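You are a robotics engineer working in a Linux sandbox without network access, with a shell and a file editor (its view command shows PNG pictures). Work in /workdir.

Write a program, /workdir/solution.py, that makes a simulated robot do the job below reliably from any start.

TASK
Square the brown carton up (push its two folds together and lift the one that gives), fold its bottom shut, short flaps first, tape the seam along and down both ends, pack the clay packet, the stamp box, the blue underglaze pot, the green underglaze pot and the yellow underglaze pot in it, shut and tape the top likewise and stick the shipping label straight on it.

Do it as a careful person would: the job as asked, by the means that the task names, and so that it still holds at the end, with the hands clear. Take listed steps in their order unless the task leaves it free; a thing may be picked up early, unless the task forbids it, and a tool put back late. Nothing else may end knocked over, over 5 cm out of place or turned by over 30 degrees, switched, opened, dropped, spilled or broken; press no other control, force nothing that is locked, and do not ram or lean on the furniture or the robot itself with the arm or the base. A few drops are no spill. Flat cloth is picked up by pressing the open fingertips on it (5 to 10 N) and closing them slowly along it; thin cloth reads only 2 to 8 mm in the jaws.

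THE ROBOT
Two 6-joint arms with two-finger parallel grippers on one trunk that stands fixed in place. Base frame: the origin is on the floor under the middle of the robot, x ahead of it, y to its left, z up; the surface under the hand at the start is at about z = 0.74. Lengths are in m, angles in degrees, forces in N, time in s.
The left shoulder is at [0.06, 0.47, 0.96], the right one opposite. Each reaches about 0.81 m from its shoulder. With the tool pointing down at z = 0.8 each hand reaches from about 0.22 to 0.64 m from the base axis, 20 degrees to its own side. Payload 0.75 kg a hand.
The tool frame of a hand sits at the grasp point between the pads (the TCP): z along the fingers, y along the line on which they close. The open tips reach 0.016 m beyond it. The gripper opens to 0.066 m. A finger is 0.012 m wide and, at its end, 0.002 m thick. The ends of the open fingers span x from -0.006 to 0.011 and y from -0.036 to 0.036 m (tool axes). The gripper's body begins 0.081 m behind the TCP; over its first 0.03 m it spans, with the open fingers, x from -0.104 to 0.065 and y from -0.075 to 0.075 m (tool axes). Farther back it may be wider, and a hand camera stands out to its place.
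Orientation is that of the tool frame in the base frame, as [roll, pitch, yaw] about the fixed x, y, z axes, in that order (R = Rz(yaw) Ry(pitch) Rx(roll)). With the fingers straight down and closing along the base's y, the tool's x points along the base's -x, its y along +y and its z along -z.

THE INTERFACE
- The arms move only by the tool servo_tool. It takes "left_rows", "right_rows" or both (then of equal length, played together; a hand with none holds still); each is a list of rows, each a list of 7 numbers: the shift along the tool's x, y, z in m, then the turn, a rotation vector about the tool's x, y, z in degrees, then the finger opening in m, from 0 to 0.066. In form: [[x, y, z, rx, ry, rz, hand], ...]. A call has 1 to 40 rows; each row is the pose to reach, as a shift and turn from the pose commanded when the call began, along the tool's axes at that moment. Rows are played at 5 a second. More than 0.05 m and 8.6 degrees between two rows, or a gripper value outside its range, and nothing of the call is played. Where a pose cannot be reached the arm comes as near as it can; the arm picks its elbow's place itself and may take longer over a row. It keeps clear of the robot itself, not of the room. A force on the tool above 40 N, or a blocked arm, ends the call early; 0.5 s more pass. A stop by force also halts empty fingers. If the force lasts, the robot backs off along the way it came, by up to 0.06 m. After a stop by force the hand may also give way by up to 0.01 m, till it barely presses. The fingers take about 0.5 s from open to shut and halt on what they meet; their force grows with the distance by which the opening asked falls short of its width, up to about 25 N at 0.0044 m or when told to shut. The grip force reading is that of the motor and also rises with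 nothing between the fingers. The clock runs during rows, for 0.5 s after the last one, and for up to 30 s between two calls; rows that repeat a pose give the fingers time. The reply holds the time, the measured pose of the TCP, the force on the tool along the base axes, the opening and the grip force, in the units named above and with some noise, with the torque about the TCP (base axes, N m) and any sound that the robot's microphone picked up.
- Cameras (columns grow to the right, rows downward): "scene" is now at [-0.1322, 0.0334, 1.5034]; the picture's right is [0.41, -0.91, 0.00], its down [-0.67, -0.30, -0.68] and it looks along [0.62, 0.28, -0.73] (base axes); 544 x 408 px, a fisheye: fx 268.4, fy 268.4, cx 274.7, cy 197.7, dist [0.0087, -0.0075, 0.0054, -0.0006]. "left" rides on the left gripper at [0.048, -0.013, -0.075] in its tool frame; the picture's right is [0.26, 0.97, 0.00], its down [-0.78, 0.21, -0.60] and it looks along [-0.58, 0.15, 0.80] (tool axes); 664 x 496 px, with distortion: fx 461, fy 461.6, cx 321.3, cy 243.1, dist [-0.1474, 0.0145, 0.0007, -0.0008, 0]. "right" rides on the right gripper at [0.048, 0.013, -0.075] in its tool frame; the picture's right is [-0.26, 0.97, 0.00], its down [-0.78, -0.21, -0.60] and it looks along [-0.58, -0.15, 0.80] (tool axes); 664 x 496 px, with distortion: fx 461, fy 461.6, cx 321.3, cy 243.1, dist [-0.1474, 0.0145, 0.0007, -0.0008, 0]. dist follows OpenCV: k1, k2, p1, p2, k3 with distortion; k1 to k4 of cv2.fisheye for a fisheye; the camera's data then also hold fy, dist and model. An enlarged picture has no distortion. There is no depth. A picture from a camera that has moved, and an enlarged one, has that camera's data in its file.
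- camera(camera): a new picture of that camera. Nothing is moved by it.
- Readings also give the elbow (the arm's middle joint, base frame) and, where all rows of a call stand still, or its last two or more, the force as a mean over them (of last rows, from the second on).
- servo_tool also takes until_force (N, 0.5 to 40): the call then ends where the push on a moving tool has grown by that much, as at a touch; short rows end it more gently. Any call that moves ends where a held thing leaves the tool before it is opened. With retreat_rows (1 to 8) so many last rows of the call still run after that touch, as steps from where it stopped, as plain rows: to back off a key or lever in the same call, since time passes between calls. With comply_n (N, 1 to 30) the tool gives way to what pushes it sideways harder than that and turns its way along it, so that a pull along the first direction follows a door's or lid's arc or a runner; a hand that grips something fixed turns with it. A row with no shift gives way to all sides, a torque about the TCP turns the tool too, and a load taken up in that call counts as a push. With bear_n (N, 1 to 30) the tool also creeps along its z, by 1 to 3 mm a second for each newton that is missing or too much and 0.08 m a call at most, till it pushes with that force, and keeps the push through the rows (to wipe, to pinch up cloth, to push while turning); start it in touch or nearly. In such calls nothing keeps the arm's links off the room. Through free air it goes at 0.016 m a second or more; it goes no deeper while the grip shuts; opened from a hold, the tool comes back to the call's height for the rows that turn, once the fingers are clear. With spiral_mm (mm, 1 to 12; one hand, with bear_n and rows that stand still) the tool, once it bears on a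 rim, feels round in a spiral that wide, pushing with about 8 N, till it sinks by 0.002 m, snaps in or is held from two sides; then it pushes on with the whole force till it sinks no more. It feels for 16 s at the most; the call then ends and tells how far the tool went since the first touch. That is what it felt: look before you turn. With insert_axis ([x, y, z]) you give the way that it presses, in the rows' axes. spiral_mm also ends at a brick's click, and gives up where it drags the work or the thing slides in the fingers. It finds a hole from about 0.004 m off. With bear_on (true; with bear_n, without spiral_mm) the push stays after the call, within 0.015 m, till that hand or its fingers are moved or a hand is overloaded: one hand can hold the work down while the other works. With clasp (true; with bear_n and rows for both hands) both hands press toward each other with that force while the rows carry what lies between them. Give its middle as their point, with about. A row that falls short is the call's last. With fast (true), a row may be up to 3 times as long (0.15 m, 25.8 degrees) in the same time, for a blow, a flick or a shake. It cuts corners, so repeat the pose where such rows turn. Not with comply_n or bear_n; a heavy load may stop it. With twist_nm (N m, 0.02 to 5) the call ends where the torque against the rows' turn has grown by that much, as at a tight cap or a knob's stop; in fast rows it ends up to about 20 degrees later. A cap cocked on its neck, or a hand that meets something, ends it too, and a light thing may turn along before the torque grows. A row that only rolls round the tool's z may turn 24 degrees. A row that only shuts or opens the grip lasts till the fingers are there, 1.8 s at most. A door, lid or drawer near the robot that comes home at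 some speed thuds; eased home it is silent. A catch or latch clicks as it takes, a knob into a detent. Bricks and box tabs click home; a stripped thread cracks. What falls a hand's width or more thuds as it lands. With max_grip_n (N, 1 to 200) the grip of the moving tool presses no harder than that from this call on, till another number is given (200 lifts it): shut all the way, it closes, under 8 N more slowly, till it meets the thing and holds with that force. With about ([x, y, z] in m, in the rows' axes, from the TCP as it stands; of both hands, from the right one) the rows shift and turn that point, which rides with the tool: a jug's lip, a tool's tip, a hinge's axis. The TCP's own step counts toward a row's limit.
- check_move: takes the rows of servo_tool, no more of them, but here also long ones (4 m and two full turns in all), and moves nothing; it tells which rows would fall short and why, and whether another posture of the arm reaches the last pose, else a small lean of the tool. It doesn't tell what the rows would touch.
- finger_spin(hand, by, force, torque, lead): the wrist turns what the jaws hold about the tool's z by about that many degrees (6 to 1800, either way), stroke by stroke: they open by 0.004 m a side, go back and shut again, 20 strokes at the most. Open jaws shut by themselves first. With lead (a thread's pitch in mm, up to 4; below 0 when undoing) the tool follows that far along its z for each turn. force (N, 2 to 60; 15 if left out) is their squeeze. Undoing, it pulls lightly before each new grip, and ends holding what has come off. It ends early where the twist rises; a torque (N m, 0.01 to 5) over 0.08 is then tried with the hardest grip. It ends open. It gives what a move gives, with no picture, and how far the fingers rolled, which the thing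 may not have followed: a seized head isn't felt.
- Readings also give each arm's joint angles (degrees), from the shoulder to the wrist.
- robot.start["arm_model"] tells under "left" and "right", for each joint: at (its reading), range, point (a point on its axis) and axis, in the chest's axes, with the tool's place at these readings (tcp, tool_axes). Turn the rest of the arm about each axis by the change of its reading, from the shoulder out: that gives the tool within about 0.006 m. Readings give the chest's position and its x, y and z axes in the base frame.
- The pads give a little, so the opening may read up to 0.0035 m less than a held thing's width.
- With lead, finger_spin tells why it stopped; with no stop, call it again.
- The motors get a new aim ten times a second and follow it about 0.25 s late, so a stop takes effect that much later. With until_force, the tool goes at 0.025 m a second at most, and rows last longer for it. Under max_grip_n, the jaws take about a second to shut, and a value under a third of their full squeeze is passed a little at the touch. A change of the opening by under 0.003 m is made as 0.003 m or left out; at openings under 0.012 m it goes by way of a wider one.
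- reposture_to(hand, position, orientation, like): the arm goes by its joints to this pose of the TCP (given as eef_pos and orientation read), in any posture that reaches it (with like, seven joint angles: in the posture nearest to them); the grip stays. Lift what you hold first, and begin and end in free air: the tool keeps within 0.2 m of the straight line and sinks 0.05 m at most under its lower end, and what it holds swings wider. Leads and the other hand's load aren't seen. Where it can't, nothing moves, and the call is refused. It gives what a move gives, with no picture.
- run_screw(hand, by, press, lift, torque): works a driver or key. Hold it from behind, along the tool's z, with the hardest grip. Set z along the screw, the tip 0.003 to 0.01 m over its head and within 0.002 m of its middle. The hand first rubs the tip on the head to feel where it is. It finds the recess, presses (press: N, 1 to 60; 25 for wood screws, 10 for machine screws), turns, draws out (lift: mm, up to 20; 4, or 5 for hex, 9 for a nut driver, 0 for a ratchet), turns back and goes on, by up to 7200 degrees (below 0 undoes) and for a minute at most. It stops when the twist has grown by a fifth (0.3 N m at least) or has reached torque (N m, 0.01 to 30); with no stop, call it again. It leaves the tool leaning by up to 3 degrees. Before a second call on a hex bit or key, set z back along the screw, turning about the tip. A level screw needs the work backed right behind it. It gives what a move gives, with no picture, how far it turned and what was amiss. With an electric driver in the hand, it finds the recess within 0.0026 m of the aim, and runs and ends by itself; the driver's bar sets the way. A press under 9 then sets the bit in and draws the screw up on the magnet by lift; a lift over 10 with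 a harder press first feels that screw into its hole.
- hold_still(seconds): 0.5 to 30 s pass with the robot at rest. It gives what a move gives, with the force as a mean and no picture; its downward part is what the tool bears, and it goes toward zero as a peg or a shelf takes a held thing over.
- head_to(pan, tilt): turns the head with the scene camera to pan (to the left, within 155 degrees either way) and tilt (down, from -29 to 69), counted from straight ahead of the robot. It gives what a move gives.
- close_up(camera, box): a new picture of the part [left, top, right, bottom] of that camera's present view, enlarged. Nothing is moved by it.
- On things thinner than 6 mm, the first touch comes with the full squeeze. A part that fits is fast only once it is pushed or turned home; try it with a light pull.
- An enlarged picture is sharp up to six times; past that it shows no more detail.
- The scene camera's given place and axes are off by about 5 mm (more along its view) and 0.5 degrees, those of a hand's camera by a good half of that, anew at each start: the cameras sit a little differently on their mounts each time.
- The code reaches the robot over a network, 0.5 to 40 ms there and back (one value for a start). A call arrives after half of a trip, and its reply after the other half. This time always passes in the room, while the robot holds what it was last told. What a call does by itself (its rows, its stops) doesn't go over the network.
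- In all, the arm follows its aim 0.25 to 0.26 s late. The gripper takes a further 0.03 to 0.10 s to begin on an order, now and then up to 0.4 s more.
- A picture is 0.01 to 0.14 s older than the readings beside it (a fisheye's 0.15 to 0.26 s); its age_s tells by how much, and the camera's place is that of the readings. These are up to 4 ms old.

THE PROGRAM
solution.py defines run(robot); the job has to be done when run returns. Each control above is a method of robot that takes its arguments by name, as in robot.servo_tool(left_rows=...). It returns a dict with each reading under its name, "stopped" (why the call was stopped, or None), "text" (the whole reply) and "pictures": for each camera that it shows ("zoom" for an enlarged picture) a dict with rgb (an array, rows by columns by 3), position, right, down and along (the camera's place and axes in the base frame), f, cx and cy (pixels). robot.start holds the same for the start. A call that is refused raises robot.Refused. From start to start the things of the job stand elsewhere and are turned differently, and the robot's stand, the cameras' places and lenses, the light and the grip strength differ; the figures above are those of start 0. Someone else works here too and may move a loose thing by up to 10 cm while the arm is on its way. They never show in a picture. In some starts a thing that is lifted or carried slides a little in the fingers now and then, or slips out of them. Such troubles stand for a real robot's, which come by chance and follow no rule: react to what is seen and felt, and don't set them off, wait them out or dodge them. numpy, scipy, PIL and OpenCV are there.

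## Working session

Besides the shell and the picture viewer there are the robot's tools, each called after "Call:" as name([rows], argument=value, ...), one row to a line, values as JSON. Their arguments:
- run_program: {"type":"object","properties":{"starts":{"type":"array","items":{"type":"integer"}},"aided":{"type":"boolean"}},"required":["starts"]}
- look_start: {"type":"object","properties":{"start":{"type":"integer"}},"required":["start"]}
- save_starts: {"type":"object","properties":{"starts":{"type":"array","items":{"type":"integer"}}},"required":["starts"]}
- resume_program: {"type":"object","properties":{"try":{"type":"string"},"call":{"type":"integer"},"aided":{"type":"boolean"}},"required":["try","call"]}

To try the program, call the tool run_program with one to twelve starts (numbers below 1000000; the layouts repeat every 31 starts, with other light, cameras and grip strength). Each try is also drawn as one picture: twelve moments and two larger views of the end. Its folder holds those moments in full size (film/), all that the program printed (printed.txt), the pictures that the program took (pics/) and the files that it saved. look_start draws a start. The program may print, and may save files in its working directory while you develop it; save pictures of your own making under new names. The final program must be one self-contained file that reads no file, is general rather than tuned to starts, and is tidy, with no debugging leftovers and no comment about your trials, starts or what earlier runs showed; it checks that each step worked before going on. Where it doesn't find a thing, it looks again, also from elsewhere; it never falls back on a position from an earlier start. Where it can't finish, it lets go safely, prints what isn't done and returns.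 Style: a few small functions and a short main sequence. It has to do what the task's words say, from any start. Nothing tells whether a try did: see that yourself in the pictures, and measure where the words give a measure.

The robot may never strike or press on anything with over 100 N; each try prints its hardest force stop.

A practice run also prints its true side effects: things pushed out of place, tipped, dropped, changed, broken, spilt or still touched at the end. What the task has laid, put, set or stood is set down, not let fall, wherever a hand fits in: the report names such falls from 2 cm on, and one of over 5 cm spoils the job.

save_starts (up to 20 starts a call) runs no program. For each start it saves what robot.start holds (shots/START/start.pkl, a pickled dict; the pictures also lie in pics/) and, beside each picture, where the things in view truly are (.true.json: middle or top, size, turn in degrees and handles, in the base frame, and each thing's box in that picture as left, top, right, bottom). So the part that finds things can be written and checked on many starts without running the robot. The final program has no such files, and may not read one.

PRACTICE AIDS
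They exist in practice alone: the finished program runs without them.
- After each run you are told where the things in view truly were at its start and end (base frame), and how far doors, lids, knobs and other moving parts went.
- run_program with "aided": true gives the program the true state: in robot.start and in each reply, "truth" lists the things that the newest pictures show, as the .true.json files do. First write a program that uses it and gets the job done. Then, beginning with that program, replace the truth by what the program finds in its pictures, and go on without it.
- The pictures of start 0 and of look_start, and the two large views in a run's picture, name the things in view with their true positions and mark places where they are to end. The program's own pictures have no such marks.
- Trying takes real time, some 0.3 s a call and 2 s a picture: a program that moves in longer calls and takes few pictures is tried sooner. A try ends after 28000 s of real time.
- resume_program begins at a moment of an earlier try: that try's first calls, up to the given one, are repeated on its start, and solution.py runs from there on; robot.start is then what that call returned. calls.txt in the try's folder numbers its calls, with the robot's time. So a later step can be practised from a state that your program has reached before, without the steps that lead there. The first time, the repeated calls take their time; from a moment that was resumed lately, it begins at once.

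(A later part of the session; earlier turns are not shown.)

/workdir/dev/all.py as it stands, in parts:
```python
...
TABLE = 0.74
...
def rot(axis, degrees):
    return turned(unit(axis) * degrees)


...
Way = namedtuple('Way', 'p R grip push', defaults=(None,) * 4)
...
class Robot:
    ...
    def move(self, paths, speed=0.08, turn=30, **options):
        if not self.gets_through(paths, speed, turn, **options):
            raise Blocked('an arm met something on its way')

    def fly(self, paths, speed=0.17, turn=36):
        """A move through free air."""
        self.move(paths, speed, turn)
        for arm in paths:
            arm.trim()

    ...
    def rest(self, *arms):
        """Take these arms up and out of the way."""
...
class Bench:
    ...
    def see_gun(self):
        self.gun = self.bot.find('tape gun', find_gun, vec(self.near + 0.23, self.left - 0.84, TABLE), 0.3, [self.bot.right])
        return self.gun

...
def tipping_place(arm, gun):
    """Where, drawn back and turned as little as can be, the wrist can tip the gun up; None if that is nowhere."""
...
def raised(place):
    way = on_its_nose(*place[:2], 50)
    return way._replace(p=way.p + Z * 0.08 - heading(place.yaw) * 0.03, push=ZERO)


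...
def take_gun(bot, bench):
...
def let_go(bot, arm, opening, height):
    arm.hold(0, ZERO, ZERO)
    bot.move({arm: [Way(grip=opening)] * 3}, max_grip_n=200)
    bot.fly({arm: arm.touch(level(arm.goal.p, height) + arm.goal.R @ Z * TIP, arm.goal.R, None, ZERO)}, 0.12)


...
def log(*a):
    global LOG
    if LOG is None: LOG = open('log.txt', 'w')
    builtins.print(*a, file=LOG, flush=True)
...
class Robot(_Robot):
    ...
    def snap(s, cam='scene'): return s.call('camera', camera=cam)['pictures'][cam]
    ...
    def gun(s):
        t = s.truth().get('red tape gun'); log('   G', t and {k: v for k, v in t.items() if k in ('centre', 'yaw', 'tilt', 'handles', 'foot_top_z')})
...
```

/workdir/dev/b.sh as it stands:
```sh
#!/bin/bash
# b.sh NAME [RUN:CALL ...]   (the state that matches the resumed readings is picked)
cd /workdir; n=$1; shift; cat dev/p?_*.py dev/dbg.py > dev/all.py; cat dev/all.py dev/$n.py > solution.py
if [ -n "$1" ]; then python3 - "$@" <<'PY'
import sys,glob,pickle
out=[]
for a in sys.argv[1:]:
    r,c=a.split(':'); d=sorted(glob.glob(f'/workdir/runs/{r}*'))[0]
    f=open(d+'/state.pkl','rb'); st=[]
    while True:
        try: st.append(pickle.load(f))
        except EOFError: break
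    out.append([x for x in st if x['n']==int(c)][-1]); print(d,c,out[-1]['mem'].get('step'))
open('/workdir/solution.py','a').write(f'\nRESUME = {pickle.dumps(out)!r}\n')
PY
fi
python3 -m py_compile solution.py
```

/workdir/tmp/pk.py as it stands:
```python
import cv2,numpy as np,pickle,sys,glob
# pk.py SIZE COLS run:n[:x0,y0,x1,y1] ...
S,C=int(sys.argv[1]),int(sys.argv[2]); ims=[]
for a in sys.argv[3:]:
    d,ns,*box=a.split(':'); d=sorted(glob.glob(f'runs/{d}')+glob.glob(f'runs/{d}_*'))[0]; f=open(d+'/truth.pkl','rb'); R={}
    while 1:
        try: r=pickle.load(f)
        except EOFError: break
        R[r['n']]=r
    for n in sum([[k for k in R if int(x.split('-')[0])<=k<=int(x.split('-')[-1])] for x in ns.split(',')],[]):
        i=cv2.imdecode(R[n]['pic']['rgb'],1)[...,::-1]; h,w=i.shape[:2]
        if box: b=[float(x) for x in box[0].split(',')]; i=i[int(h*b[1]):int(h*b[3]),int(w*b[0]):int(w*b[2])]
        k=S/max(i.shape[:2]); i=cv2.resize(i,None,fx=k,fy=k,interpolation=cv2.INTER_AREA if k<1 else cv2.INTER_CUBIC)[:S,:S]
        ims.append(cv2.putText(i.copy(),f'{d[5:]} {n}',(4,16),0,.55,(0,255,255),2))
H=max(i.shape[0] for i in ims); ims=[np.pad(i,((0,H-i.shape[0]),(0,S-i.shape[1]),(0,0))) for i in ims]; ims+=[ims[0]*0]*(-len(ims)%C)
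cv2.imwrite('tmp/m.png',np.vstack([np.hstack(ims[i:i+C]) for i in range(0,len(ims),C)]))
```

Call:
resume_program(try="164_start160", call=258, aided=true)

```text
start 160: the program ran to its end; ended at 544 s after 7 calls; force stops 0; side effects: none; picture: runs/168_start160/film.png
truly, at the start (base frame, m): brown carton middle [0.388, -0.106, 0.742], turned -81.0 degrees; clay packet middle [0.54, 0.319, 0.759], turned -61.0 degrees; brown carton inside top [0.339, -0.114, 0.818], turned -81.0 degrees; stamp box middle [0.465, 0.139, 0.756], turned -99.0 degrees; blue underglaze pot middle [0.369, 0.176, 0.763], turned -87.0 degrees; green underglaze pot middle [0.318, 0.311, 0.763], turned 55.0 degrees; yellow underglaze pot middle [0.404, 0.058, 0.763], turned -6.0 degrees; shipping label middle [0.574, 0.174, 0.815], turned -92.0 degrees; brown carton left bottom flap middle [0.294, -0.086, 0.748], turned to 0.0 degrees (shut 90.0, open 0.0); brown carton front bottom flap middle [0.295, -0.121, 0.742], turned to 0.0 degrees (shut 90.0, open 0.0); brown carton left wall middle [0.382, -0.071, 0.748], turned to 2.0 degrees (shut 90.0, open 0.0); brown carton left top flap middle [0.471, -0.057, 0.748], turned to 0.0 degrees (shut 90.0, open 0.0); brown carton back bottom flap middle [0.319, -0.269, 0.751], turned to 0.0 degrees (shut 90.0, open 0.0); brown carton front top flap middle [0.481, -0.091, 0.742], turned to 0.0 degrees (shut 90.0, open 0.0); brown carton back wall middle [0.412, -0.254, 0.751], turned to 178.0 degrees (shut 90.0, open 0.0); red wedge middle [0.425, 0.786, 0.797], turned -90.0 degrees
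truly, at the end (base frame, m): brown carton middle [0.349, -0.153, 0.871], turned -40.0 degrees; clay packet middle [0.284, 0.451, 0.759], turned -91.0 degrees; brown carton inside top [0.399, -0.095, 0.921], turned -40.0 degrees; stamp box middle [0.389, 0.452, 0.756], turned -90.0 degrees; blue underglaze pot middle [0.348, 0.539, 0.763], turned -86.0 degrees; green underglaze pot middle [0.285, 0.541, 0.763], turned 55.0 degrees; shipping label middle [0.574, 0.174, 0.815], turned -92.0 degrees; brown carton left bottom flap middle [0.344, -0.05, 0.921], turned to 93.4 degrees (shut 90.0, open 0.0); brown carton left wall middle [0.316, -0.024, 0.871], turned to 87.6 degrees (shut 90.0, open 0.0); brown carton front bottom flap middle [0.374, -0.124, 0.927], turned to 90.4 degrees (shut 90.0, open 0.0); red tape gun middle [0.394, -0.442, 0.789], turned -5.0 degrees; brown carton back bottom flap middle [0.428, -0.069, 0.927], turned to 90.5 degrees (shut 90.0, open 0.0); brown carton left top flap middle [0.316, -0.024, 0.782], turned to -0.0 degrees (shut 90.0, open 0.0); brown carton front top flap middle [0.349, -0.153, 0.778], turned to 1.1 degrees (shut 90.0, open 0.0); brown carton right bottom flap middle [0.458, -0.144, 0.919], turned to 96.3 degrees (shut 90.0, open 0.0); brown carton back wall middle [0.453, -0.04, 0.871], turned to 92.4 degrees (shut 90.0, open 0.0)
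truly, parts that move: brown carton left bottom flap turns from 90 (shut) to 0 (open) degrees: 0 at the start, 0 to 93.4 on the way, 93.4 at the end; brown carton front bottom flap turns from 90 (shut) to 0 (open) degrees: 0 at the start, 0 to 90.4 on the way, 90.4 at the end; brown carton left wall turns from 90 (shut) to 0 (open) degrees: 2 at the start, 2 to 87.6 on the way, 87.6 at the end; brown carton left top flap turns from 90 (shut) to 0 (open) degrees: 0 at the start, 0 to 0 on the way, -0 at the end; brown carton back bottom flap turns from 90 (shut) to 0 (open) degrees: 0 at the start, 0 to 90.5 on the way, 90.5 at the end; brown carton front top flap turns from 90 (shut) to 0 (open) degrees: 0 at the start, 0 to 1.1 on the way, 1.1 at the end; brown carton back wall turns from 90 (shut) to 0 (open) degrees: 178 at the start, 92.4 to 178 on the way, 92.4 at the end; brown carton back top flap turns from 90 (shut) to 0 (open) degrees: 1.9 at the start, 1.9 to 1.9 on the way, 1.9 at the end
```

```bash
cd /workdir; cut -c1-250 runs/168_start160/log.txt; cat runs/168_start160/printed.txt | tail -5 | cut -c1-300; python3 tmp/pk.py 450 4 168_start160:259-270
```

```text
FAILURE the tape gun is not to be seen [('main', 2444), ('tape', 1886), ('see_gun', 948), ('find', 386)]
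```

View /workdir/tmp/m.png

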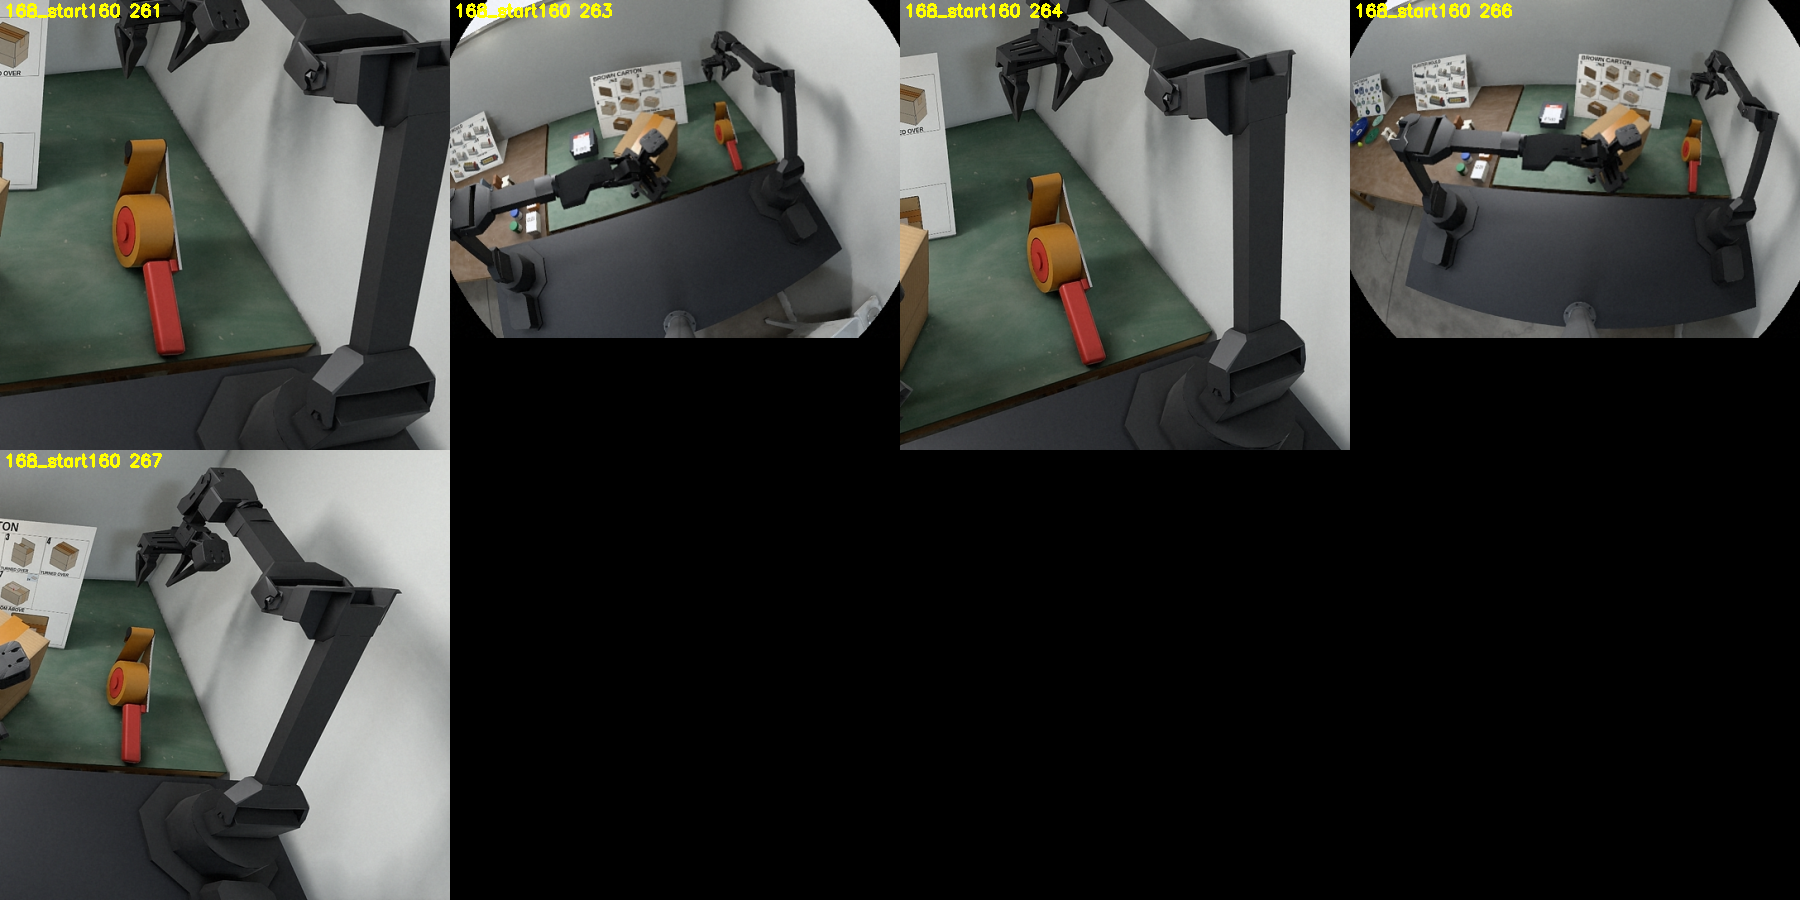

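Call:
resume_program(try="164_start172", call=260, aided=true)

```text
start 172: the program ran to its end; ended at 724 s after 86 calls; force stops 0; side effects: none; picture: runs/169_start172/film.png
truly, at the start (base frame, m): clay packet middle [0.441, 0.175, 0.759], turned -16.0 degrees; brown carton inside top [0.386, -0.269, 0.818], turned -6.0 degrees; stamp box middle [0.529, -0.044, 0.756], turned 66.0 degrees; blue underglaze pot middle [0.357, 0.108, 0.763], turned -150.0 degrees; green underglaze pot middle [0.403, 0.012, 0.763], turned 137.0 degrees; yellow underglaze pot middle [0.298, -0.005, 0.763], turned 21.0 degrees; shipping label middle [0.595, 0.135, 0.815], turned -84.0 degrees; brown carton front bottom flap middle [0.381, -0.313, 0.742], turned to 0.0 degrees (shut 90.0, open 0.0); brown carton left bottom flap middle [0.347, -0.305, 0.748], turned to 0.0 degrees (shut 90.0, open 0.0); brown carton back bottom flap middle [0.53, -0.329, 0.751], turned to 0.0 degrees (shut 90.0, open 0.0); brown carton left wall middle [0.356, -0.216, 0.748], turned to 2.0 degrees (shut 90.0, open 0.0); brown carton back wall middle [0.54, -0.236, 0.751], turned to 178.0 degrees (shut 90.0, open 0.0); brown carton left top flap middle [0.366, -0.127, 0.748], turned to 0.0 degrees (shut 90.0, open 0.0); brown carton front top flap middle [0.401, -0.126, 0.742], turned to 0.0 degrees (shut 90.0, open 0.0); brown carton back top flap middle [0.55, -0.142, 0.751], turned to 0.0 degrees (shut 90.0, open 0.0); red tape gun middle [0.441, -0.558, 0.769], turned 15.0 degrees
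truly, at the end (base frame, m): brown carton middle [0.344, -0.156, 0.871], turned -36.0 degrees; clay packet middle [0.272, 0.451, 0.759], turned 91.0 degrees; brown carton inside top [0.389, -0.094, 0.921], turned -36.0 degrees; stamp box middle [0.356, 0.365, 0.756], turned 0.0 degrees; blue underglaze pot middle [0.269, 0.54, 0.763], turned -150.0 degrees; green underglaze pot middle [0.272, 0.36, 0.763], turned 136.0 degrees; yellow underglaze pot middle [0.351, 0.451, 0.763], turned 23.0 degrees; shipping label middle [0.595, 0.135, 0.815], turned -84.0 degrees; brown carton back bottom flap middle [0.417, -0.067, 0.927], turned to 90.5 degrees (shut 90.0, open 0.0); brown carton left bottom flap middle [0.331, -0.054, 0.921], turned to 93.9 degrees (shut 90.0, open 0.0); brown carton front bottom flap middle [0.366, -0.126, 0.927], turned to 90.4 degrees (shut 90.0, open 0.0); brown carton left wall middle [0.301, -0.03, 0.871], turned to 87.4 degrees (shut 90.0, open 0.0); brown carton back top flap middle [0.439, -0.036, 0.778], turned to 0.0 degrees (shut 90.0, open 0.0); brown carton right wall middle [0.482, -0.162, 0.871], turned to 87.4 degrees (shut 90.0, open 0.0); brown carton left top flap middle [0.301, -0.03, 0.782], turned to 0.2 degrees (shut 90.0, open 0.0); label feeder middle [0.621, 0.138, 0.777], turned -84.0 degrees
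truly, parts that move: brown carton front bottom flap turns from 90 (shut) to 0 (open) degrees: 0 at the start, -26.7 to 90.4 on the way, 90.4 at the end; brown carton left bottom flap turns from 90 (shut) to 0 (open) degrees: 0 at the start, -1.1 to 153.9 on the way, 93.9 at the end; brown carton back bottom flap turns from 90 (shut) to 0 (open) degrees: 0 at the start, -32.9 to 90.5 on the way, 90.5 at the end; brown carton left wall turns from 90 (shut) to 0 (open) degrees: 2 at the start, 2 to 135 on the way, 87.4 at the end; brown carton back wall turns from 90 (shut) to 0 (open) degrees: 178 at the start, 45 to 178 on the way, 92.6 at the end; brown carton left top flap turns from 90 (shut) to 0 (open) degrees: 0 at the start, 0 to 0.4 on the way, 0.2 at the end; brown carton front top flap turns from 90 (shut) to 0 (open) degrees: 0 at the start, -1.2 to 3.7 on the way, 0.9 at the end; brown carton back top flap turns from 90 (shut) to 0 (open) degrees: 0 at the start, -2 to 3 on the way, 0 at the end
```

```bash
cd /workdir; grep -v " pv \|heard: rip\|patch score\|seen" runs/169_start172/log.txt | cut -c1-250; cat dev/e203.py
```

```text
   gun 526,-733,769 169 True
   gun 529,-584,769 173 True
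   gun 357,-599,769 15 False
   gun score 0.69 -1,6,-8
   sunk 0.0012
   ! 331 tape>stroke>roll_tape>roll_down_near_end>go>gets_through heard: snap
   strip True
   back 8,5,0 0
TAPE True
   G None
home 406,-584,769 15.106388
def main(b):
    b.quiet=True; B=b.bench; B.see_gun(); R=b.right
    for k in range(7):
        take_gun(b,B); log('## aloft',k,b.n,R)
        if k%3==2: b.fly({R:Way(R.goal.p+vec(.05,-.05,-.08),rot(Z,-100)@R.goal.R)})
        with suppress(Dropped):
            b.move({R:[Way(grip=R.width+.004*(k%2)+.0015)]*6}); b.move({R:[Way(grip=.05)]*4})
        let_go(b,R,.056,TABLE+.3); b.rest(R); b.snap(); b.gun(); B.see_gun()
```

Call:
resume_program(try="164_start167", call=479, aided=true)

```text
start 167: the program ran to its end; ended at 1138 s after 74 calls; force stops 0; side effects: none; picture: runs/170_start167/film.png
truly, at the start (base frame, m): brown carton middle [0.484, -0.243, 0.742], turned -64.0 degrees; clay packet middle [0.481, 0.167, 0.759], turned 13.0 degrees; brown carton inside top [0.439, -0.265, 0.818], turned -64.0 degrees; stamp box middle [0.433, 0.038, 0.756], turned 73.0 degrees; blue underglaze pot middle [0.4, 0.151, 0.763], turned 177.0 degrees; green underglaze pot middle [0.613, 0.151, 0.763], turned 28.0 degrees; yellow underglaze pot middle [0.489, -0.061, 0.763], turned -2.0 degrees; shipping label middle [0.582, 0.003, 0.815], turned -91.0 degrees; brown carton front bottom flap middle [0.4, -0.284, 0.742], turned to 0.0 degrees (shut 90.0, open 0.0); brown carton left bottom flap middle [0.388, -0.251, 0.748], turned to 0.0 degrees (shut 90.0, open 0.0); brown carton left wall middle [0.469, -0.211, 0.748], turned to 2.0 degrees (shut 90.0, open 0.0); brown carton back bottom flap middle [0.465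, -0.419, 0.751], turned to 0.0 degrees (shut 90.0, open 0.0); brown carton back wall middle [0.549, -0.378, 0.751], turned to 178.0 degrees (shut 90.0, open 0.0); brown carton left top flap middle [0.55, -0.172, 0.748], turned to 0.0 degrees (shut 90.0, open 0.0); brown carton front top flap middle [0.568, -0.202, 0.742], turned to 0.0 degrees (shut 90.0, open 0.0); brown carton back top flap middle [0.634, -0.337, 0.751], turned to 0.0 degrees (shut 90.0, open 0.0)
truly, at the end (base frame, m): brown carton middle [0.477, -0.035, 0.797], turned -38.0 degrees; clay packet middle [0.502, -0.135, 0.766], turned 141.0 degrees; brown carton inside top [0.43, -0.095, 0.748], turned -38.0 degrees; stamp box middle [0.374, -0.038, 0.763], turned 145.0 degrees; blue underglaze pot middle [0.437, -0.042, 0.769], turned -127.0 degrees; green underglaze pot middle [0.471, -0.077, 0.768], turned 82.0 degrees; shipping label middle [0.582, 0.003, 0.815], turned -91.0 degrees; brown carton front top flap middle [0.454, -0.065, 0.853], turned to 90.4 degrees (shut 90.0, open 0.0); brown carton left top flap middle [0.375, -0.05, 0.848], turned to 91.7 degrees (shut 90.0, open 0.0); brown carton left wall middle [0.344, -0.028, 0.797], turned to 87.4 degrees (shut 90.0, open 0.0); brown carton back top flap middle [0.411, -0.13, 0.853], turned to 90.2 degrees (shut 90.0, open 0.0); label feeder middle [0.608, 0.002, 0.777], turned -91.0 degrees; brown carton right wall middle [0.52, -0.167, 0.797], turned to 87.4 degrees (shut 90.0, open 0.0); brown carton back wall middle [0.387, -0.16, 0.797], turned to 92.6 degrees (shut 90.0, open 0.0); brown carton back bottom flap middle [0.411, -0.13, 0.742], turned to 90.0 degrees (shut 90.0, open 0.0); middle mould piece middle [0.6, 0.428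, 0.779], turned -85.0 degrees
truly, parts that move: brown carton front bottom flap turns from 90 (shut) to 0 (open) degrees: 0 at the start, -32.5 to 90.4 on the way, 90 at the end; brown carton left bottom flap turns from 90 (shut) to 0 (open) degrees: 0 at the start, -6.5 to 148.1 on the way, 89.7 at the end; brown carton left wall turns from 90 (shut) to 0 (open) degrees: 2 at the start, 2 to 135 on the way, 87.4 at the end; brown carton back bottom flap turns from 90 (shut) to 0 (open) degrees: 0 at the start, -30.3 to 90.4 on the way, 90 at the end; brown carton back wall turns from 90 (shut) to 0 (open) degrees: 178 at the start, 45 to 178 on the way, 92.6 at the end; brown carton left top flap turns from 90 (shut) to 0 (open) degrees: 0 at the start, -84.5 to 152.3 on the way, 91.7 at the end; brown carton front top flap turns from 90 (shut) to 0 (open) degrees: 0 at the start, -117.8 to 90.4 on the way, 90.4 at the end; brown carton back top flap turns from 90 (shut) to 0 (open) degrees: 0 at the start, -30.5 to 90.5 on the way, 90.2 at the end
```

```bash
cd /workdir; grep -v " pv \|heard: rip\|patch score\|seen" runs/170_start167/log.txt | cut -c1-250; python3 tmp/pk.py 400 4 169_start172:261-285 170_start167:480-500
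```

```text
   gun 643,-614,769 -1 False
   gun 601,-614,769 -4 False
   gun score 0.67 -17,-22,3
   sunk -0.0021
   ! 539 tape>stroke>roll_tape>roll_down_near_end>go>gets_through heard: snap
   strip True
   back 7,3,0 0
TAPE True
   G None
home 601,-614,769 -1.936716
```

View /workdir/tmp/m.png

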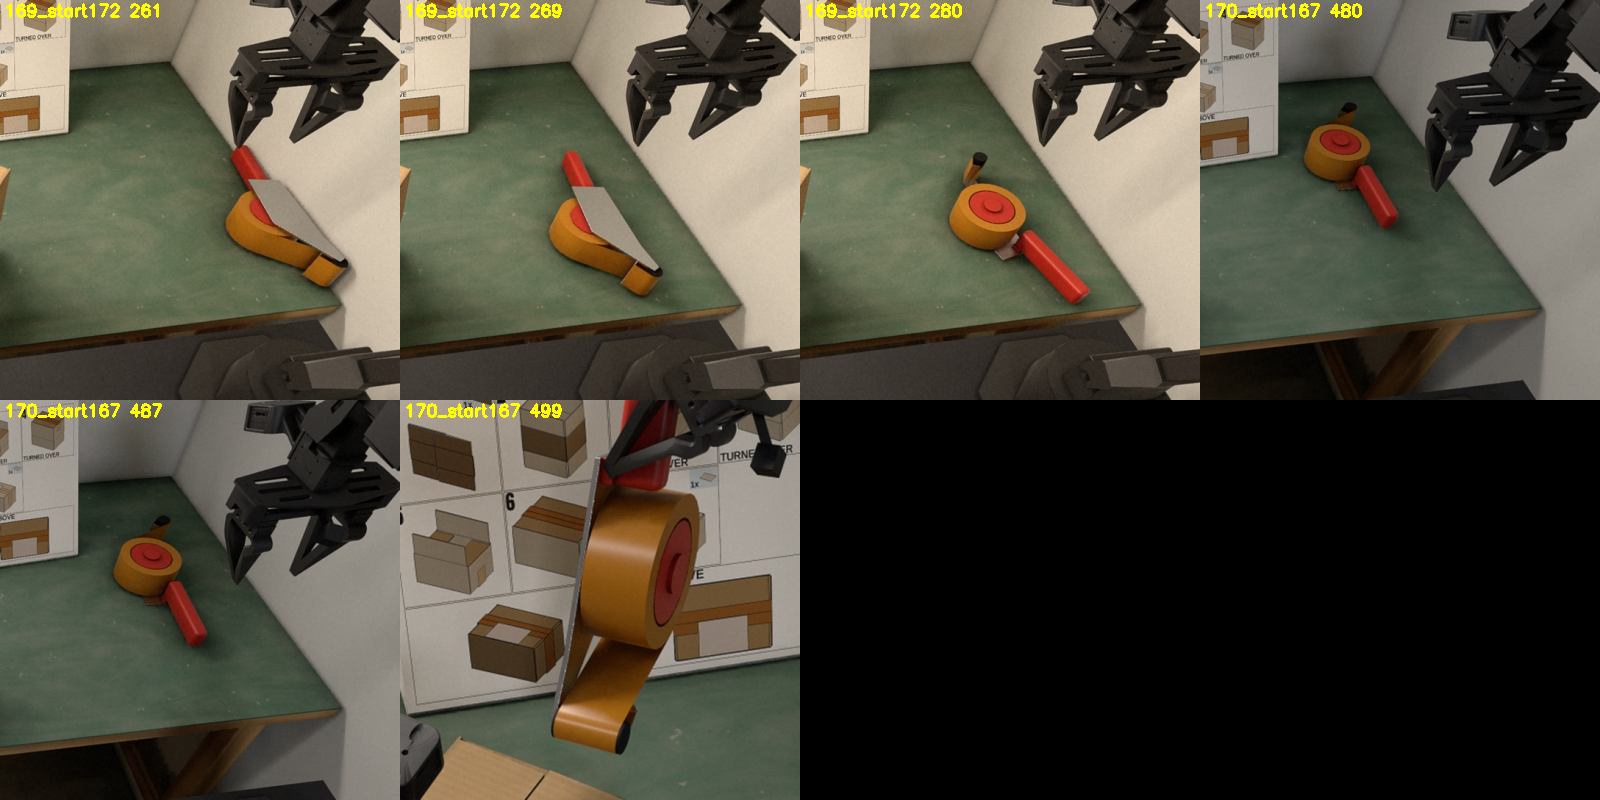

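```bash
cd /workdir; cat > dev/e207.py <<'E'
def main(b):
    b.quiet=True; B=b.bench; B.see_gun(); R=b.right
    for k in range(8):
        take_gun(b,B); log('## aloft',k,b.n,R)
        turn=(0,-25,-50,-80,-110,-150,-190,-35)[k]; f=-turn/220
        if turn: b.fly({R:[Way(R.goal.p+(raised(tipping_place(R,B.gun_home)).p-R.goal.p)*f*j/3,rot(Z,turn*j/3)@R.goal.R) for j in (1,2,3)]})
        with suppress(Dropped):
            b.move({R:[Way(grip=R.width+.0035)]*6}); b.move({R:[Way(grip=.05)]*4})
        let_go(b,R,.056,TABLE+.3); b.rest(R); b.snap(); b.gun(); B.see_gun()
E
dev/b.sh e207 164_start172:260
```

```text
/workdir/runs/164_start172 260 long
```

Call:
resume_program(try="164_start172", call=260, aided=true)

```text
start 172: the program ran to its end; ended at 673 s after 60 calls; force stops 0; side effects: carton back bottom is still touched; carton front bottom is still touched; picture: runs/171_start172/film.png
truly, at the start (base frame, m): clay packet middle [0.441, 0.175, 0.759], turned -16.0 degrees; brown carton inside top [0.386, -0.269, 0.818], turned -6.0 degrees; stamp box middle [0.529, -0.044, 0.756], turned 66.0 degrees; blue underglaze pot middle [0.357, 0.108, 0.763], turned -150.0 degrees; green underglaze pot middle [0.403, 0.012, 0.763], turned 137.0 degrees; yellow underglaze pot middle [0.298, -0.005, 0.763], turned 21.0 degrees; shipping label middle [0.595, 0.135, 0.815], turned -84.0 degrees; brown carton front bottom flap middle [0.381, -0.313, 0.742], turned to 0.0 degrees (shut 90.0, open 0.0); brown carton left bottom flap middle [0.347, -0.305, 0.748], turned to 0.0 degrees (shut 90.0, open 0.0); brown carton back bottom flap middle [0.53, -0.329, 0.751], turned to 0.0 degrees (shut 90.0, open 0.0); brown carton left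 wall middle [0.356, -0.216, 0.748], turned to 2.0 degrees (shut 90.0, open 0.0); brown carton back wall middle [0.54, -0.236, 0.751], turned to 178.0 degrees (shut 90.0, open 0.0); brown carton left top flap middle [0.366, -0.127, 0.748], turned to 0.0 degrees (shut 90.0, open 0.0); brown carton front top flap middle [0.401, -0.126, 0.742], turned to 0.0 degrees (shut 90.0, open 0.0); brown carton back top flap middle [0.55, -0.142, 0.751], turned to 0.0 degrees (shut 90.0, open 0.0); red tape gun middle [0.441, -0.558, 0.769], turned 15.0 degrees
truly, at the end (base frame, m): brown carton middle [0.34, -0.157, 0.871], turned -37.0 degrees; clay packet middle [0.272, 0.451, 0.759], turned 91.0 degrees; brown carton inside top [0.387, -0.096, 0.921], turned -37.0 degrees; stamp box middle [0.356, 0.365, 0.756], turned 0.0 degrees; blue underglaze pot middle [0.269, 0.54, 0.763], turned -150.0 degrees; green underglaze pot middle [0.272, 0.36, 0.763], turned 136.0 degrees; yellow underglaze pot middle [0.351, 0.451, 0.763], turned 23.0 degrees; shipping label middle [0.595, 0.135, 0.815], turned -84.0 degrees; brown carton left bottom flap middle [0.33, -0.055, 0.92], turned to 93.9 degrees (shut 90.0, open 0.0); brown carton left wall middle [0.301, -0.03, 0.871], turned to 87.4 degrees (shut 90.0, open 0.0); brown carton back bottom flap middle [0.416, -0.07, 0.927], turned to 90.5 degrees (shut 90.0, open 0.0); brown carton front bottom flap middle [0.363, -0.127, 0.927], turned to 90.4 degrees (shut 90.0, open 0.0); brown carton back wall middle [0.439, -0.039, 0.871], turned to 92.6 degrees (shut 90.0, open 0.0); brown carton right bottom flap middle [0.449, -0.142, 0.919], turned to 96.4 degrees (shut 90.0, open 0.0); brown carton left top flap middle [0.301, -0.03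, 0.781], turned to 0.2 degrees (shut 90.0, open 0.0); brown carton front top flap middle [0.342, -0.156, 0.778], turned to 3.2 degrees (shut 90.0, open 0.0)
truly, parts that move: brown carton front bottom flap turns from 90 (shut) to 0 (open) degrees: 0 at the start, 0 to 90.4 on the way, 90.4 at the end; brown carton left bottom flap turns from 90 (shut) to 0 (open) degrees: 0 at the start, 0 to 94 on the way, 93.9 at the end; brown carton back bottom flap turns from 90 (shut) to 0 (open) degrees: 0 at the start, 0 to 90.5 on the way, 90.5 at the end; brown carton left wall turns from 90 (shut) to 0 (open) degrees: 2 at the start, 2 to 87.4 on the way, 87.4 at the end; brown carton back wall turns from 90 (shut) to 0 (open) degrees: 178 at the start, 92.6 to 178 on the way, 92.6 at the end; brown carton left top flap turns from 90 (shut) to 0 (open) degrees: 0 at the start, 0 to 0.3 on the way, 0.2 at the end; brown carton front top flap turns from 90 (shut) to 0 (open) degrees: 0 at the start, 0 to 3.3 on the way, 3.2 at the end; brown carton back top flap turns from 90 (shut) to 0 (open) degrees: 0 at the start, -1.7 to 0 on the way, -1.7 at the end
```

```bash
cd /workdir; grep -v " pv \|heard: rip\|patch score" runs/171_start172/log.txt | cut -c1-200
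```

```text
   gun 526,-734,769 168 True
   gun 524,-580,769 174 True
   gun 357,-599,769 15 False
## aloft 0 290 R p401,-399,1138 e1,1,-2 r-1,0,0 f0,0,-6 w22 q4,-9,87,13,90,-44 |
   ! 291 gets_through heard: thud
   G None
   gun 582,-354,769 154 False
## aloft 1 306 R p399,-402,1143 e-1,-2,3 r0,-1,0 f5,2,-1 w22 q3,-10,87,14,90,-45 |
   ! 308 gets_through heard: thud
   G None
FAILURE the tape gun is not to be seen [('main', 2450), ('see_gun', 948), ('find', 386)]
```

```bash
cd /workdir; python3 tmp/pk.py 500 3 171_start172:294-298,310-322
```

```text
(no output)
```

View /workdir/tmp/m.png

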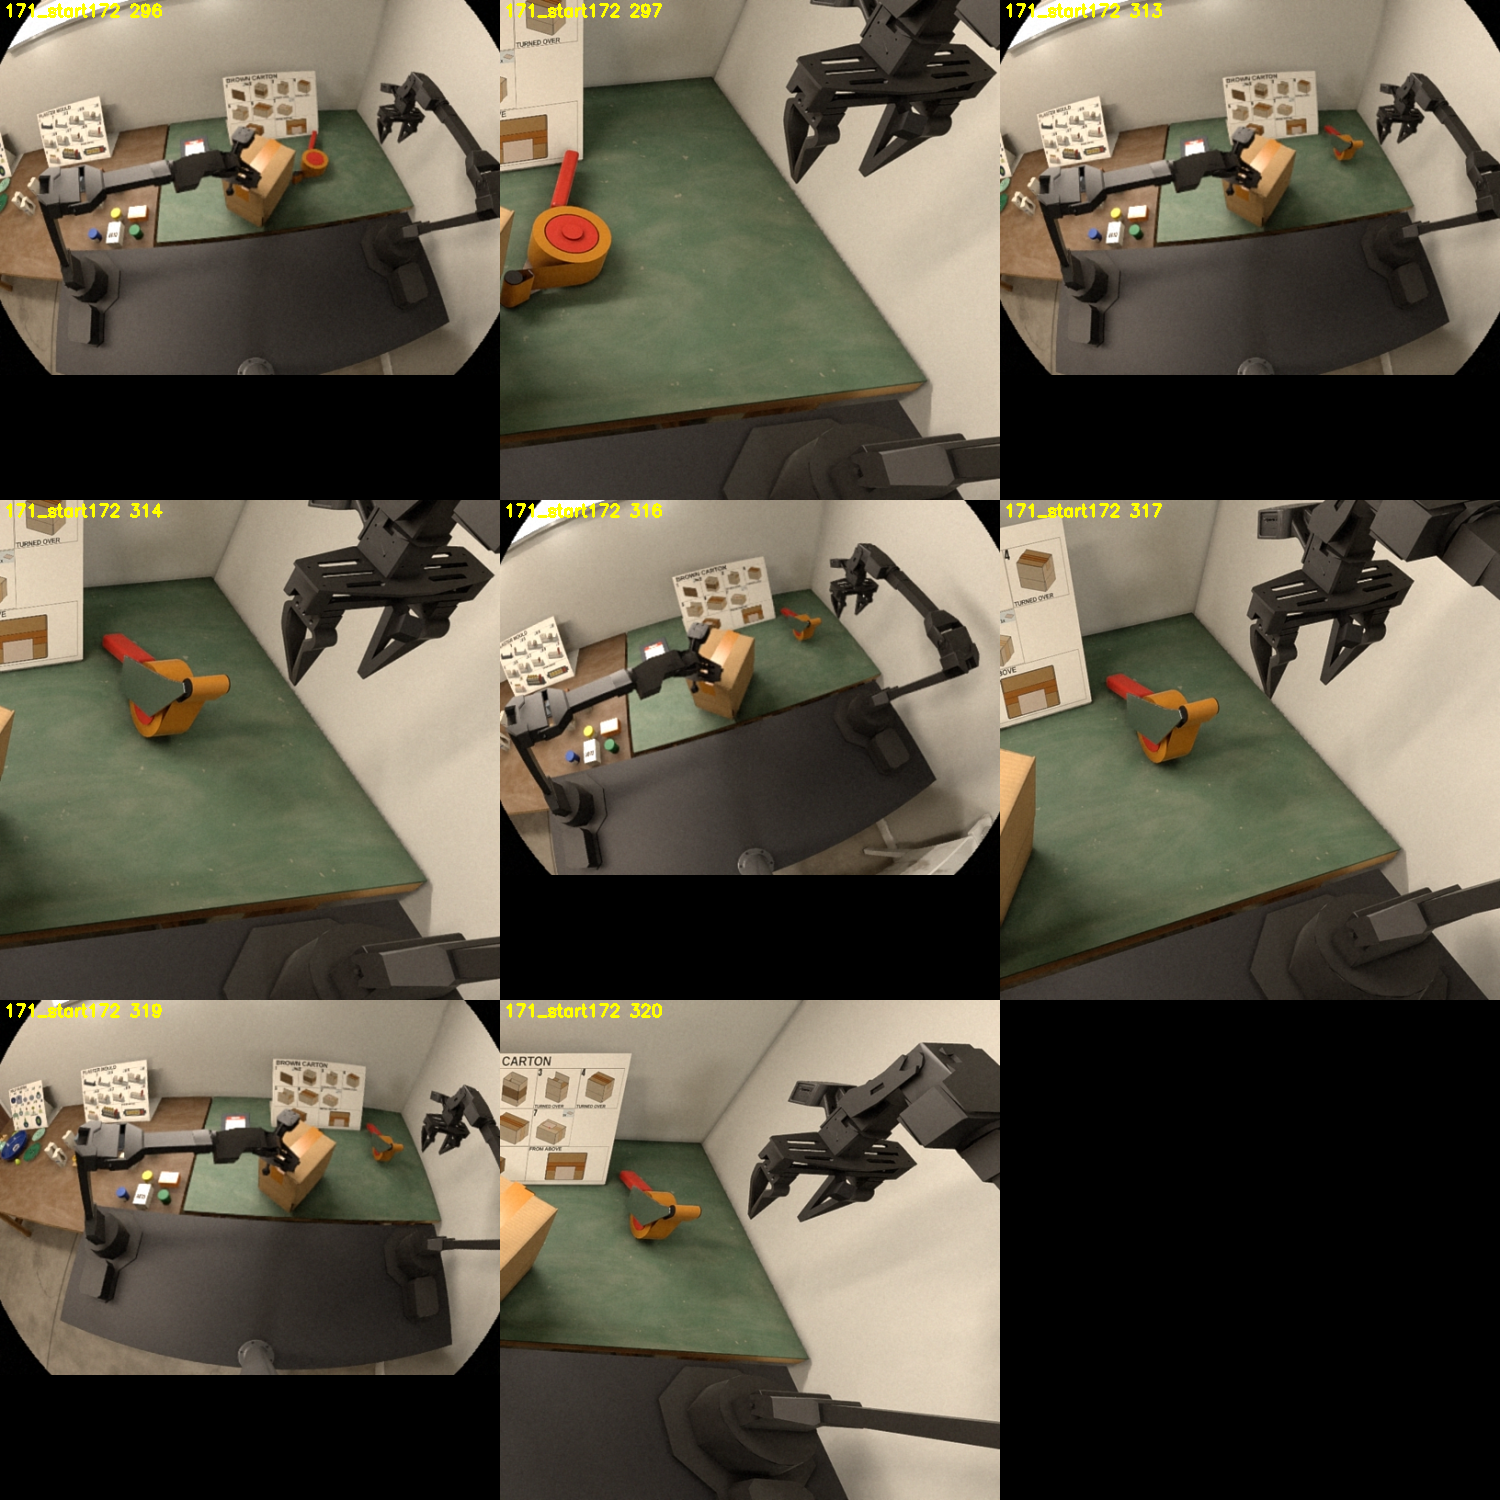

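```bash
cd /workdir; python3 dev/final.py; python3 -m py_compile solution.py; wc solution.py; diff dev/old/final_r152.py solution.py; python3 -m pyflakes solution.py 2>&1 | head; grep -n -E "log\(|rep\(|snap|truth|RESUME|open\(" solution.py | head; cp solution.py dev/old/final_r172.py; mkdir -p dev/old/r172; cp dev/p?_*.py dev/old/r172/
```

```text
    """The gun goes back to where it lay, within easy reach; that place changes if someone has moved it, but not if it fell."""
-----
GUN_ON_ITS_BACK = outline(SIDE_PLATE, 10)._replace(body=np.array([(0, 0, 0.77), (0.025, 0, 0.77),
                                                                  (0.13, -0.05, 0.793), (0.15, -0.05, 0.793)]))
undefined set() unused set()
2335 lines; over 120: 1 over 140: 0 functions 242
  2334  14339 111503 solution.py
644a645,648
> SIDE_PLATE = np.array([(0.067, 0.015, 0.796), (0.194, 0.031, 0.799), (0.24, 0.04, 0.799),
>                        (0.164, -0.037, 0.798), (0.067, -0.039, 0.795)])
> GUN_ON_ITS_BACK = outline(SIDE_PLATE, 10)._replace(body=np.array([(0, 0, 0.77), (0.025, 0, 0.77),
>                                                                   (0.13, -0.05, 0.793), (0.15, -0.05, 0.793)]))
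649a654,656
> # Where the gun is to be gripped, and the way of its nose.
> Gun = namedtuple('Gun', 'p yaw on_its_back')
> 
729,731c736,741
<     guesses = [g for g in blobs(picture, 'red', 0.796, 0.0015) if g.p[1] < -0.25]
<     place = best_fit(picture, GUN, 'red', guesses, 0.015, 70)
<     return place and place._replace(p=level(place.p - rot(Z, place.yaw) @ HUB, TABLE + 0.029))
---
>     for shape, height, grip in ((GUN, 0.796, -HUB), (GUN_ON_ITS_BACK, 0.768, X * 0.005)):
>         place = best_fit(picture, shape, 'red',
>                          [g for g in blobs(picture, 'red', height, 0.0015) if g.p[1] < -0.18], 0.025, 180, 0.55)
>         if place:
>             return Gun(level(place.p + rot(Z, place.yaw) @ grip, TABLE + 0.029), place.yaw, shape is not GUN)
>     return None
1647c1657
<     """Where, drawn back and turned as little as can be, the wrist can tip the gun up."""
---
>     """Where, drawn back and turned as little as can be, the wrist can tip the gun up; None if that is nowhere."""
1657c1667
<     raise Failure('the tape gun is out of reach')
---
>     return None
1680,1681c1690
<     with suppress(Dropped):
<         bot.fly({right: raised(place)}, 0.1)
---
>     bot.fly({right: raised(place)}, 0.1)
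1685c1694,1695
< def take_gun(bot, bench):
---
> def turn_gun_over(bot, gun, home):
>     """A gun that has fallen on its back is hung by its handle, and laid down the other way."""
1687c1697,1724
<     for _ in range(5):
---
> 
>     def swung(nose, yaw, tilt, lean=0, up=0, grip=0):
>         tip = level(nose, TABLE + 0.008 + up + 0.226 * sin(tilt)) - heading(yaw) * 0.25 * cos(tilt)
>         return right.touch(tip, frame(sloped(heading(yaw), 90 + lean), x=heading(yaw)), grip, Z * 3 * sin(tilt))
> 
>     rising = partial(swung, gun.p + heading(gun.yaw) * 0.25, gun.yaw)
>     sinking = partial(swung, home.p + heading(home.yaw) * 0.14, home.yaw + 180)
>     bot.swing({right: rising(0, up=0.12, grip=0.056)})
>     if bot.gets_through({right: rising(0, grip=0.056)}, 0.05,
>                         until_force=20) and bot.gets_through({right: [Way(grip=0)] * 7}, max_grip_n=14):
>         bot.move({right: [rising(tilt, up=tilt / 2000) for tilt in range(0, 91, 10)]})
>         bot.swing({right: sinking(90, 40, 0.04)}, 0.1)
>         bot.gets_through({right: [sinking(tilt, min(40, 176 - tilt)) for tilt in range(96, 177, 8)]})
> 
> 
> def drag_gun(bot, gun, shift):
>     """Draw the gun along the table with the fingertips on its roll. The hand leans away from the wall."""
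>     right, axes = bot.right, frame(sloped(-Y, 52), x=Z)
>     middle = (GUN_MIDDLE - HANDLE) * (1, -1, 1) if gun.on_its_back else GUN_MIDDLE
>     spot = level(gun.p + rot(Z, gun.yaw) @ middle, TABLE + 0.057)
>     bot.swing({right: right.touch(spot + Y * 0.03 + Z * 0.1, axes, 0.03)})
>     bot.gets_through({right: [right.touch(spot + Z * 0.004, axes), right.touch(spot, axes, None, -Z * 9),
>                               right.touch(spot + shift, axes, None, unit(shift) * 5 - Z * 9), Way(push=ZERO)]}, 0.05)
> 
> 
> def take_gun(bot, bench):
>     right, home = bot.right, bench.gun_home
>     for _ in range(8):
1689,1692c1726,1734
<         place = tipping_place(right, gun)
<         if try_gun(bot, gun, place):
<             bot.move({bot.left: Way()})  # a stop of one arm also takes the other's push away
<             return bot.swing({right: gun_aloft(bench.box)})
---
>         place, shift = tipping_place(right, gun), (home.p - gun.p) * (not gun.on_its_back, 1, 0)
>         with suppress(Dropped):
>             if shift[1] > 0.025 or not (place or gun.on_its_back):
>                 drag_gun(bot, gun, shift)
>             elif gun.on_its_back:
>                 turn_gun_over(bot, gun, home)
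>             elif try_gun(bot, gun, place):
>                 bot.move({bot.left: Way()})  # a stop of one arm also takes the other's push away
>                 return bot.swing({right: gun_aloft(bench.box)})
1865c1907
< def tape(bot, bench):
---
> def stroke(bot, bench):
1868,1869d1909
<     if norm(bench.gun.p - bench.see_gun().p) > 0.025:
<         bench.gun_home = bench.gun
1876,1878d1915
<         except Dropped:
<             let_go(bot, bot.right, OPEN, BOTTOM_UP + 0.15)
<             raise Blocked('the tape gun slips out of the hand') from None
1880c1917
<             if bot.right.weight:
---
>             if bot.right.weight and bot.right.width > 0.015:
1882a1920,1933
> 
> 
> def tape(bot, bench):
>     """The gun goes back to where it lay, within easy reach; that place changes if someone has moved it, but not if it fell."""
>     last, gun = bench.gun, bench.see_gun()
>     home = gun if last and norm(last.p - gun.p) > 0.025 else bench.gun_home
>     out = level(home.p - bot.right.shoulder)
>     bench.gun_home = home._replace(p=home.p - unit(out) * max(0, norm(out) - 0.56))
>     try:
>         return stroke(bot, bench)
>     except Dropped:
>         bench.gun = None
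>         let_go(bot, bot.right, OPEN, BOTTOM_UP + 0.15)
>         raise Blocked('the tape gun slips out of the hand') from None
python3.13: No module named pyflakes
491:        purity = np.log(smooth(picture)[..., 1] + 0.05) - np.log(smooth(picture)[..., 0] + 0.05)
1793:        """What is heard on the way: tape that comes off the roll rips, and snaps where it parts."""
1897:        whole = 'snap' not in start + roll_along_seam(roller, left) + roll_down_near_end(roller)
```

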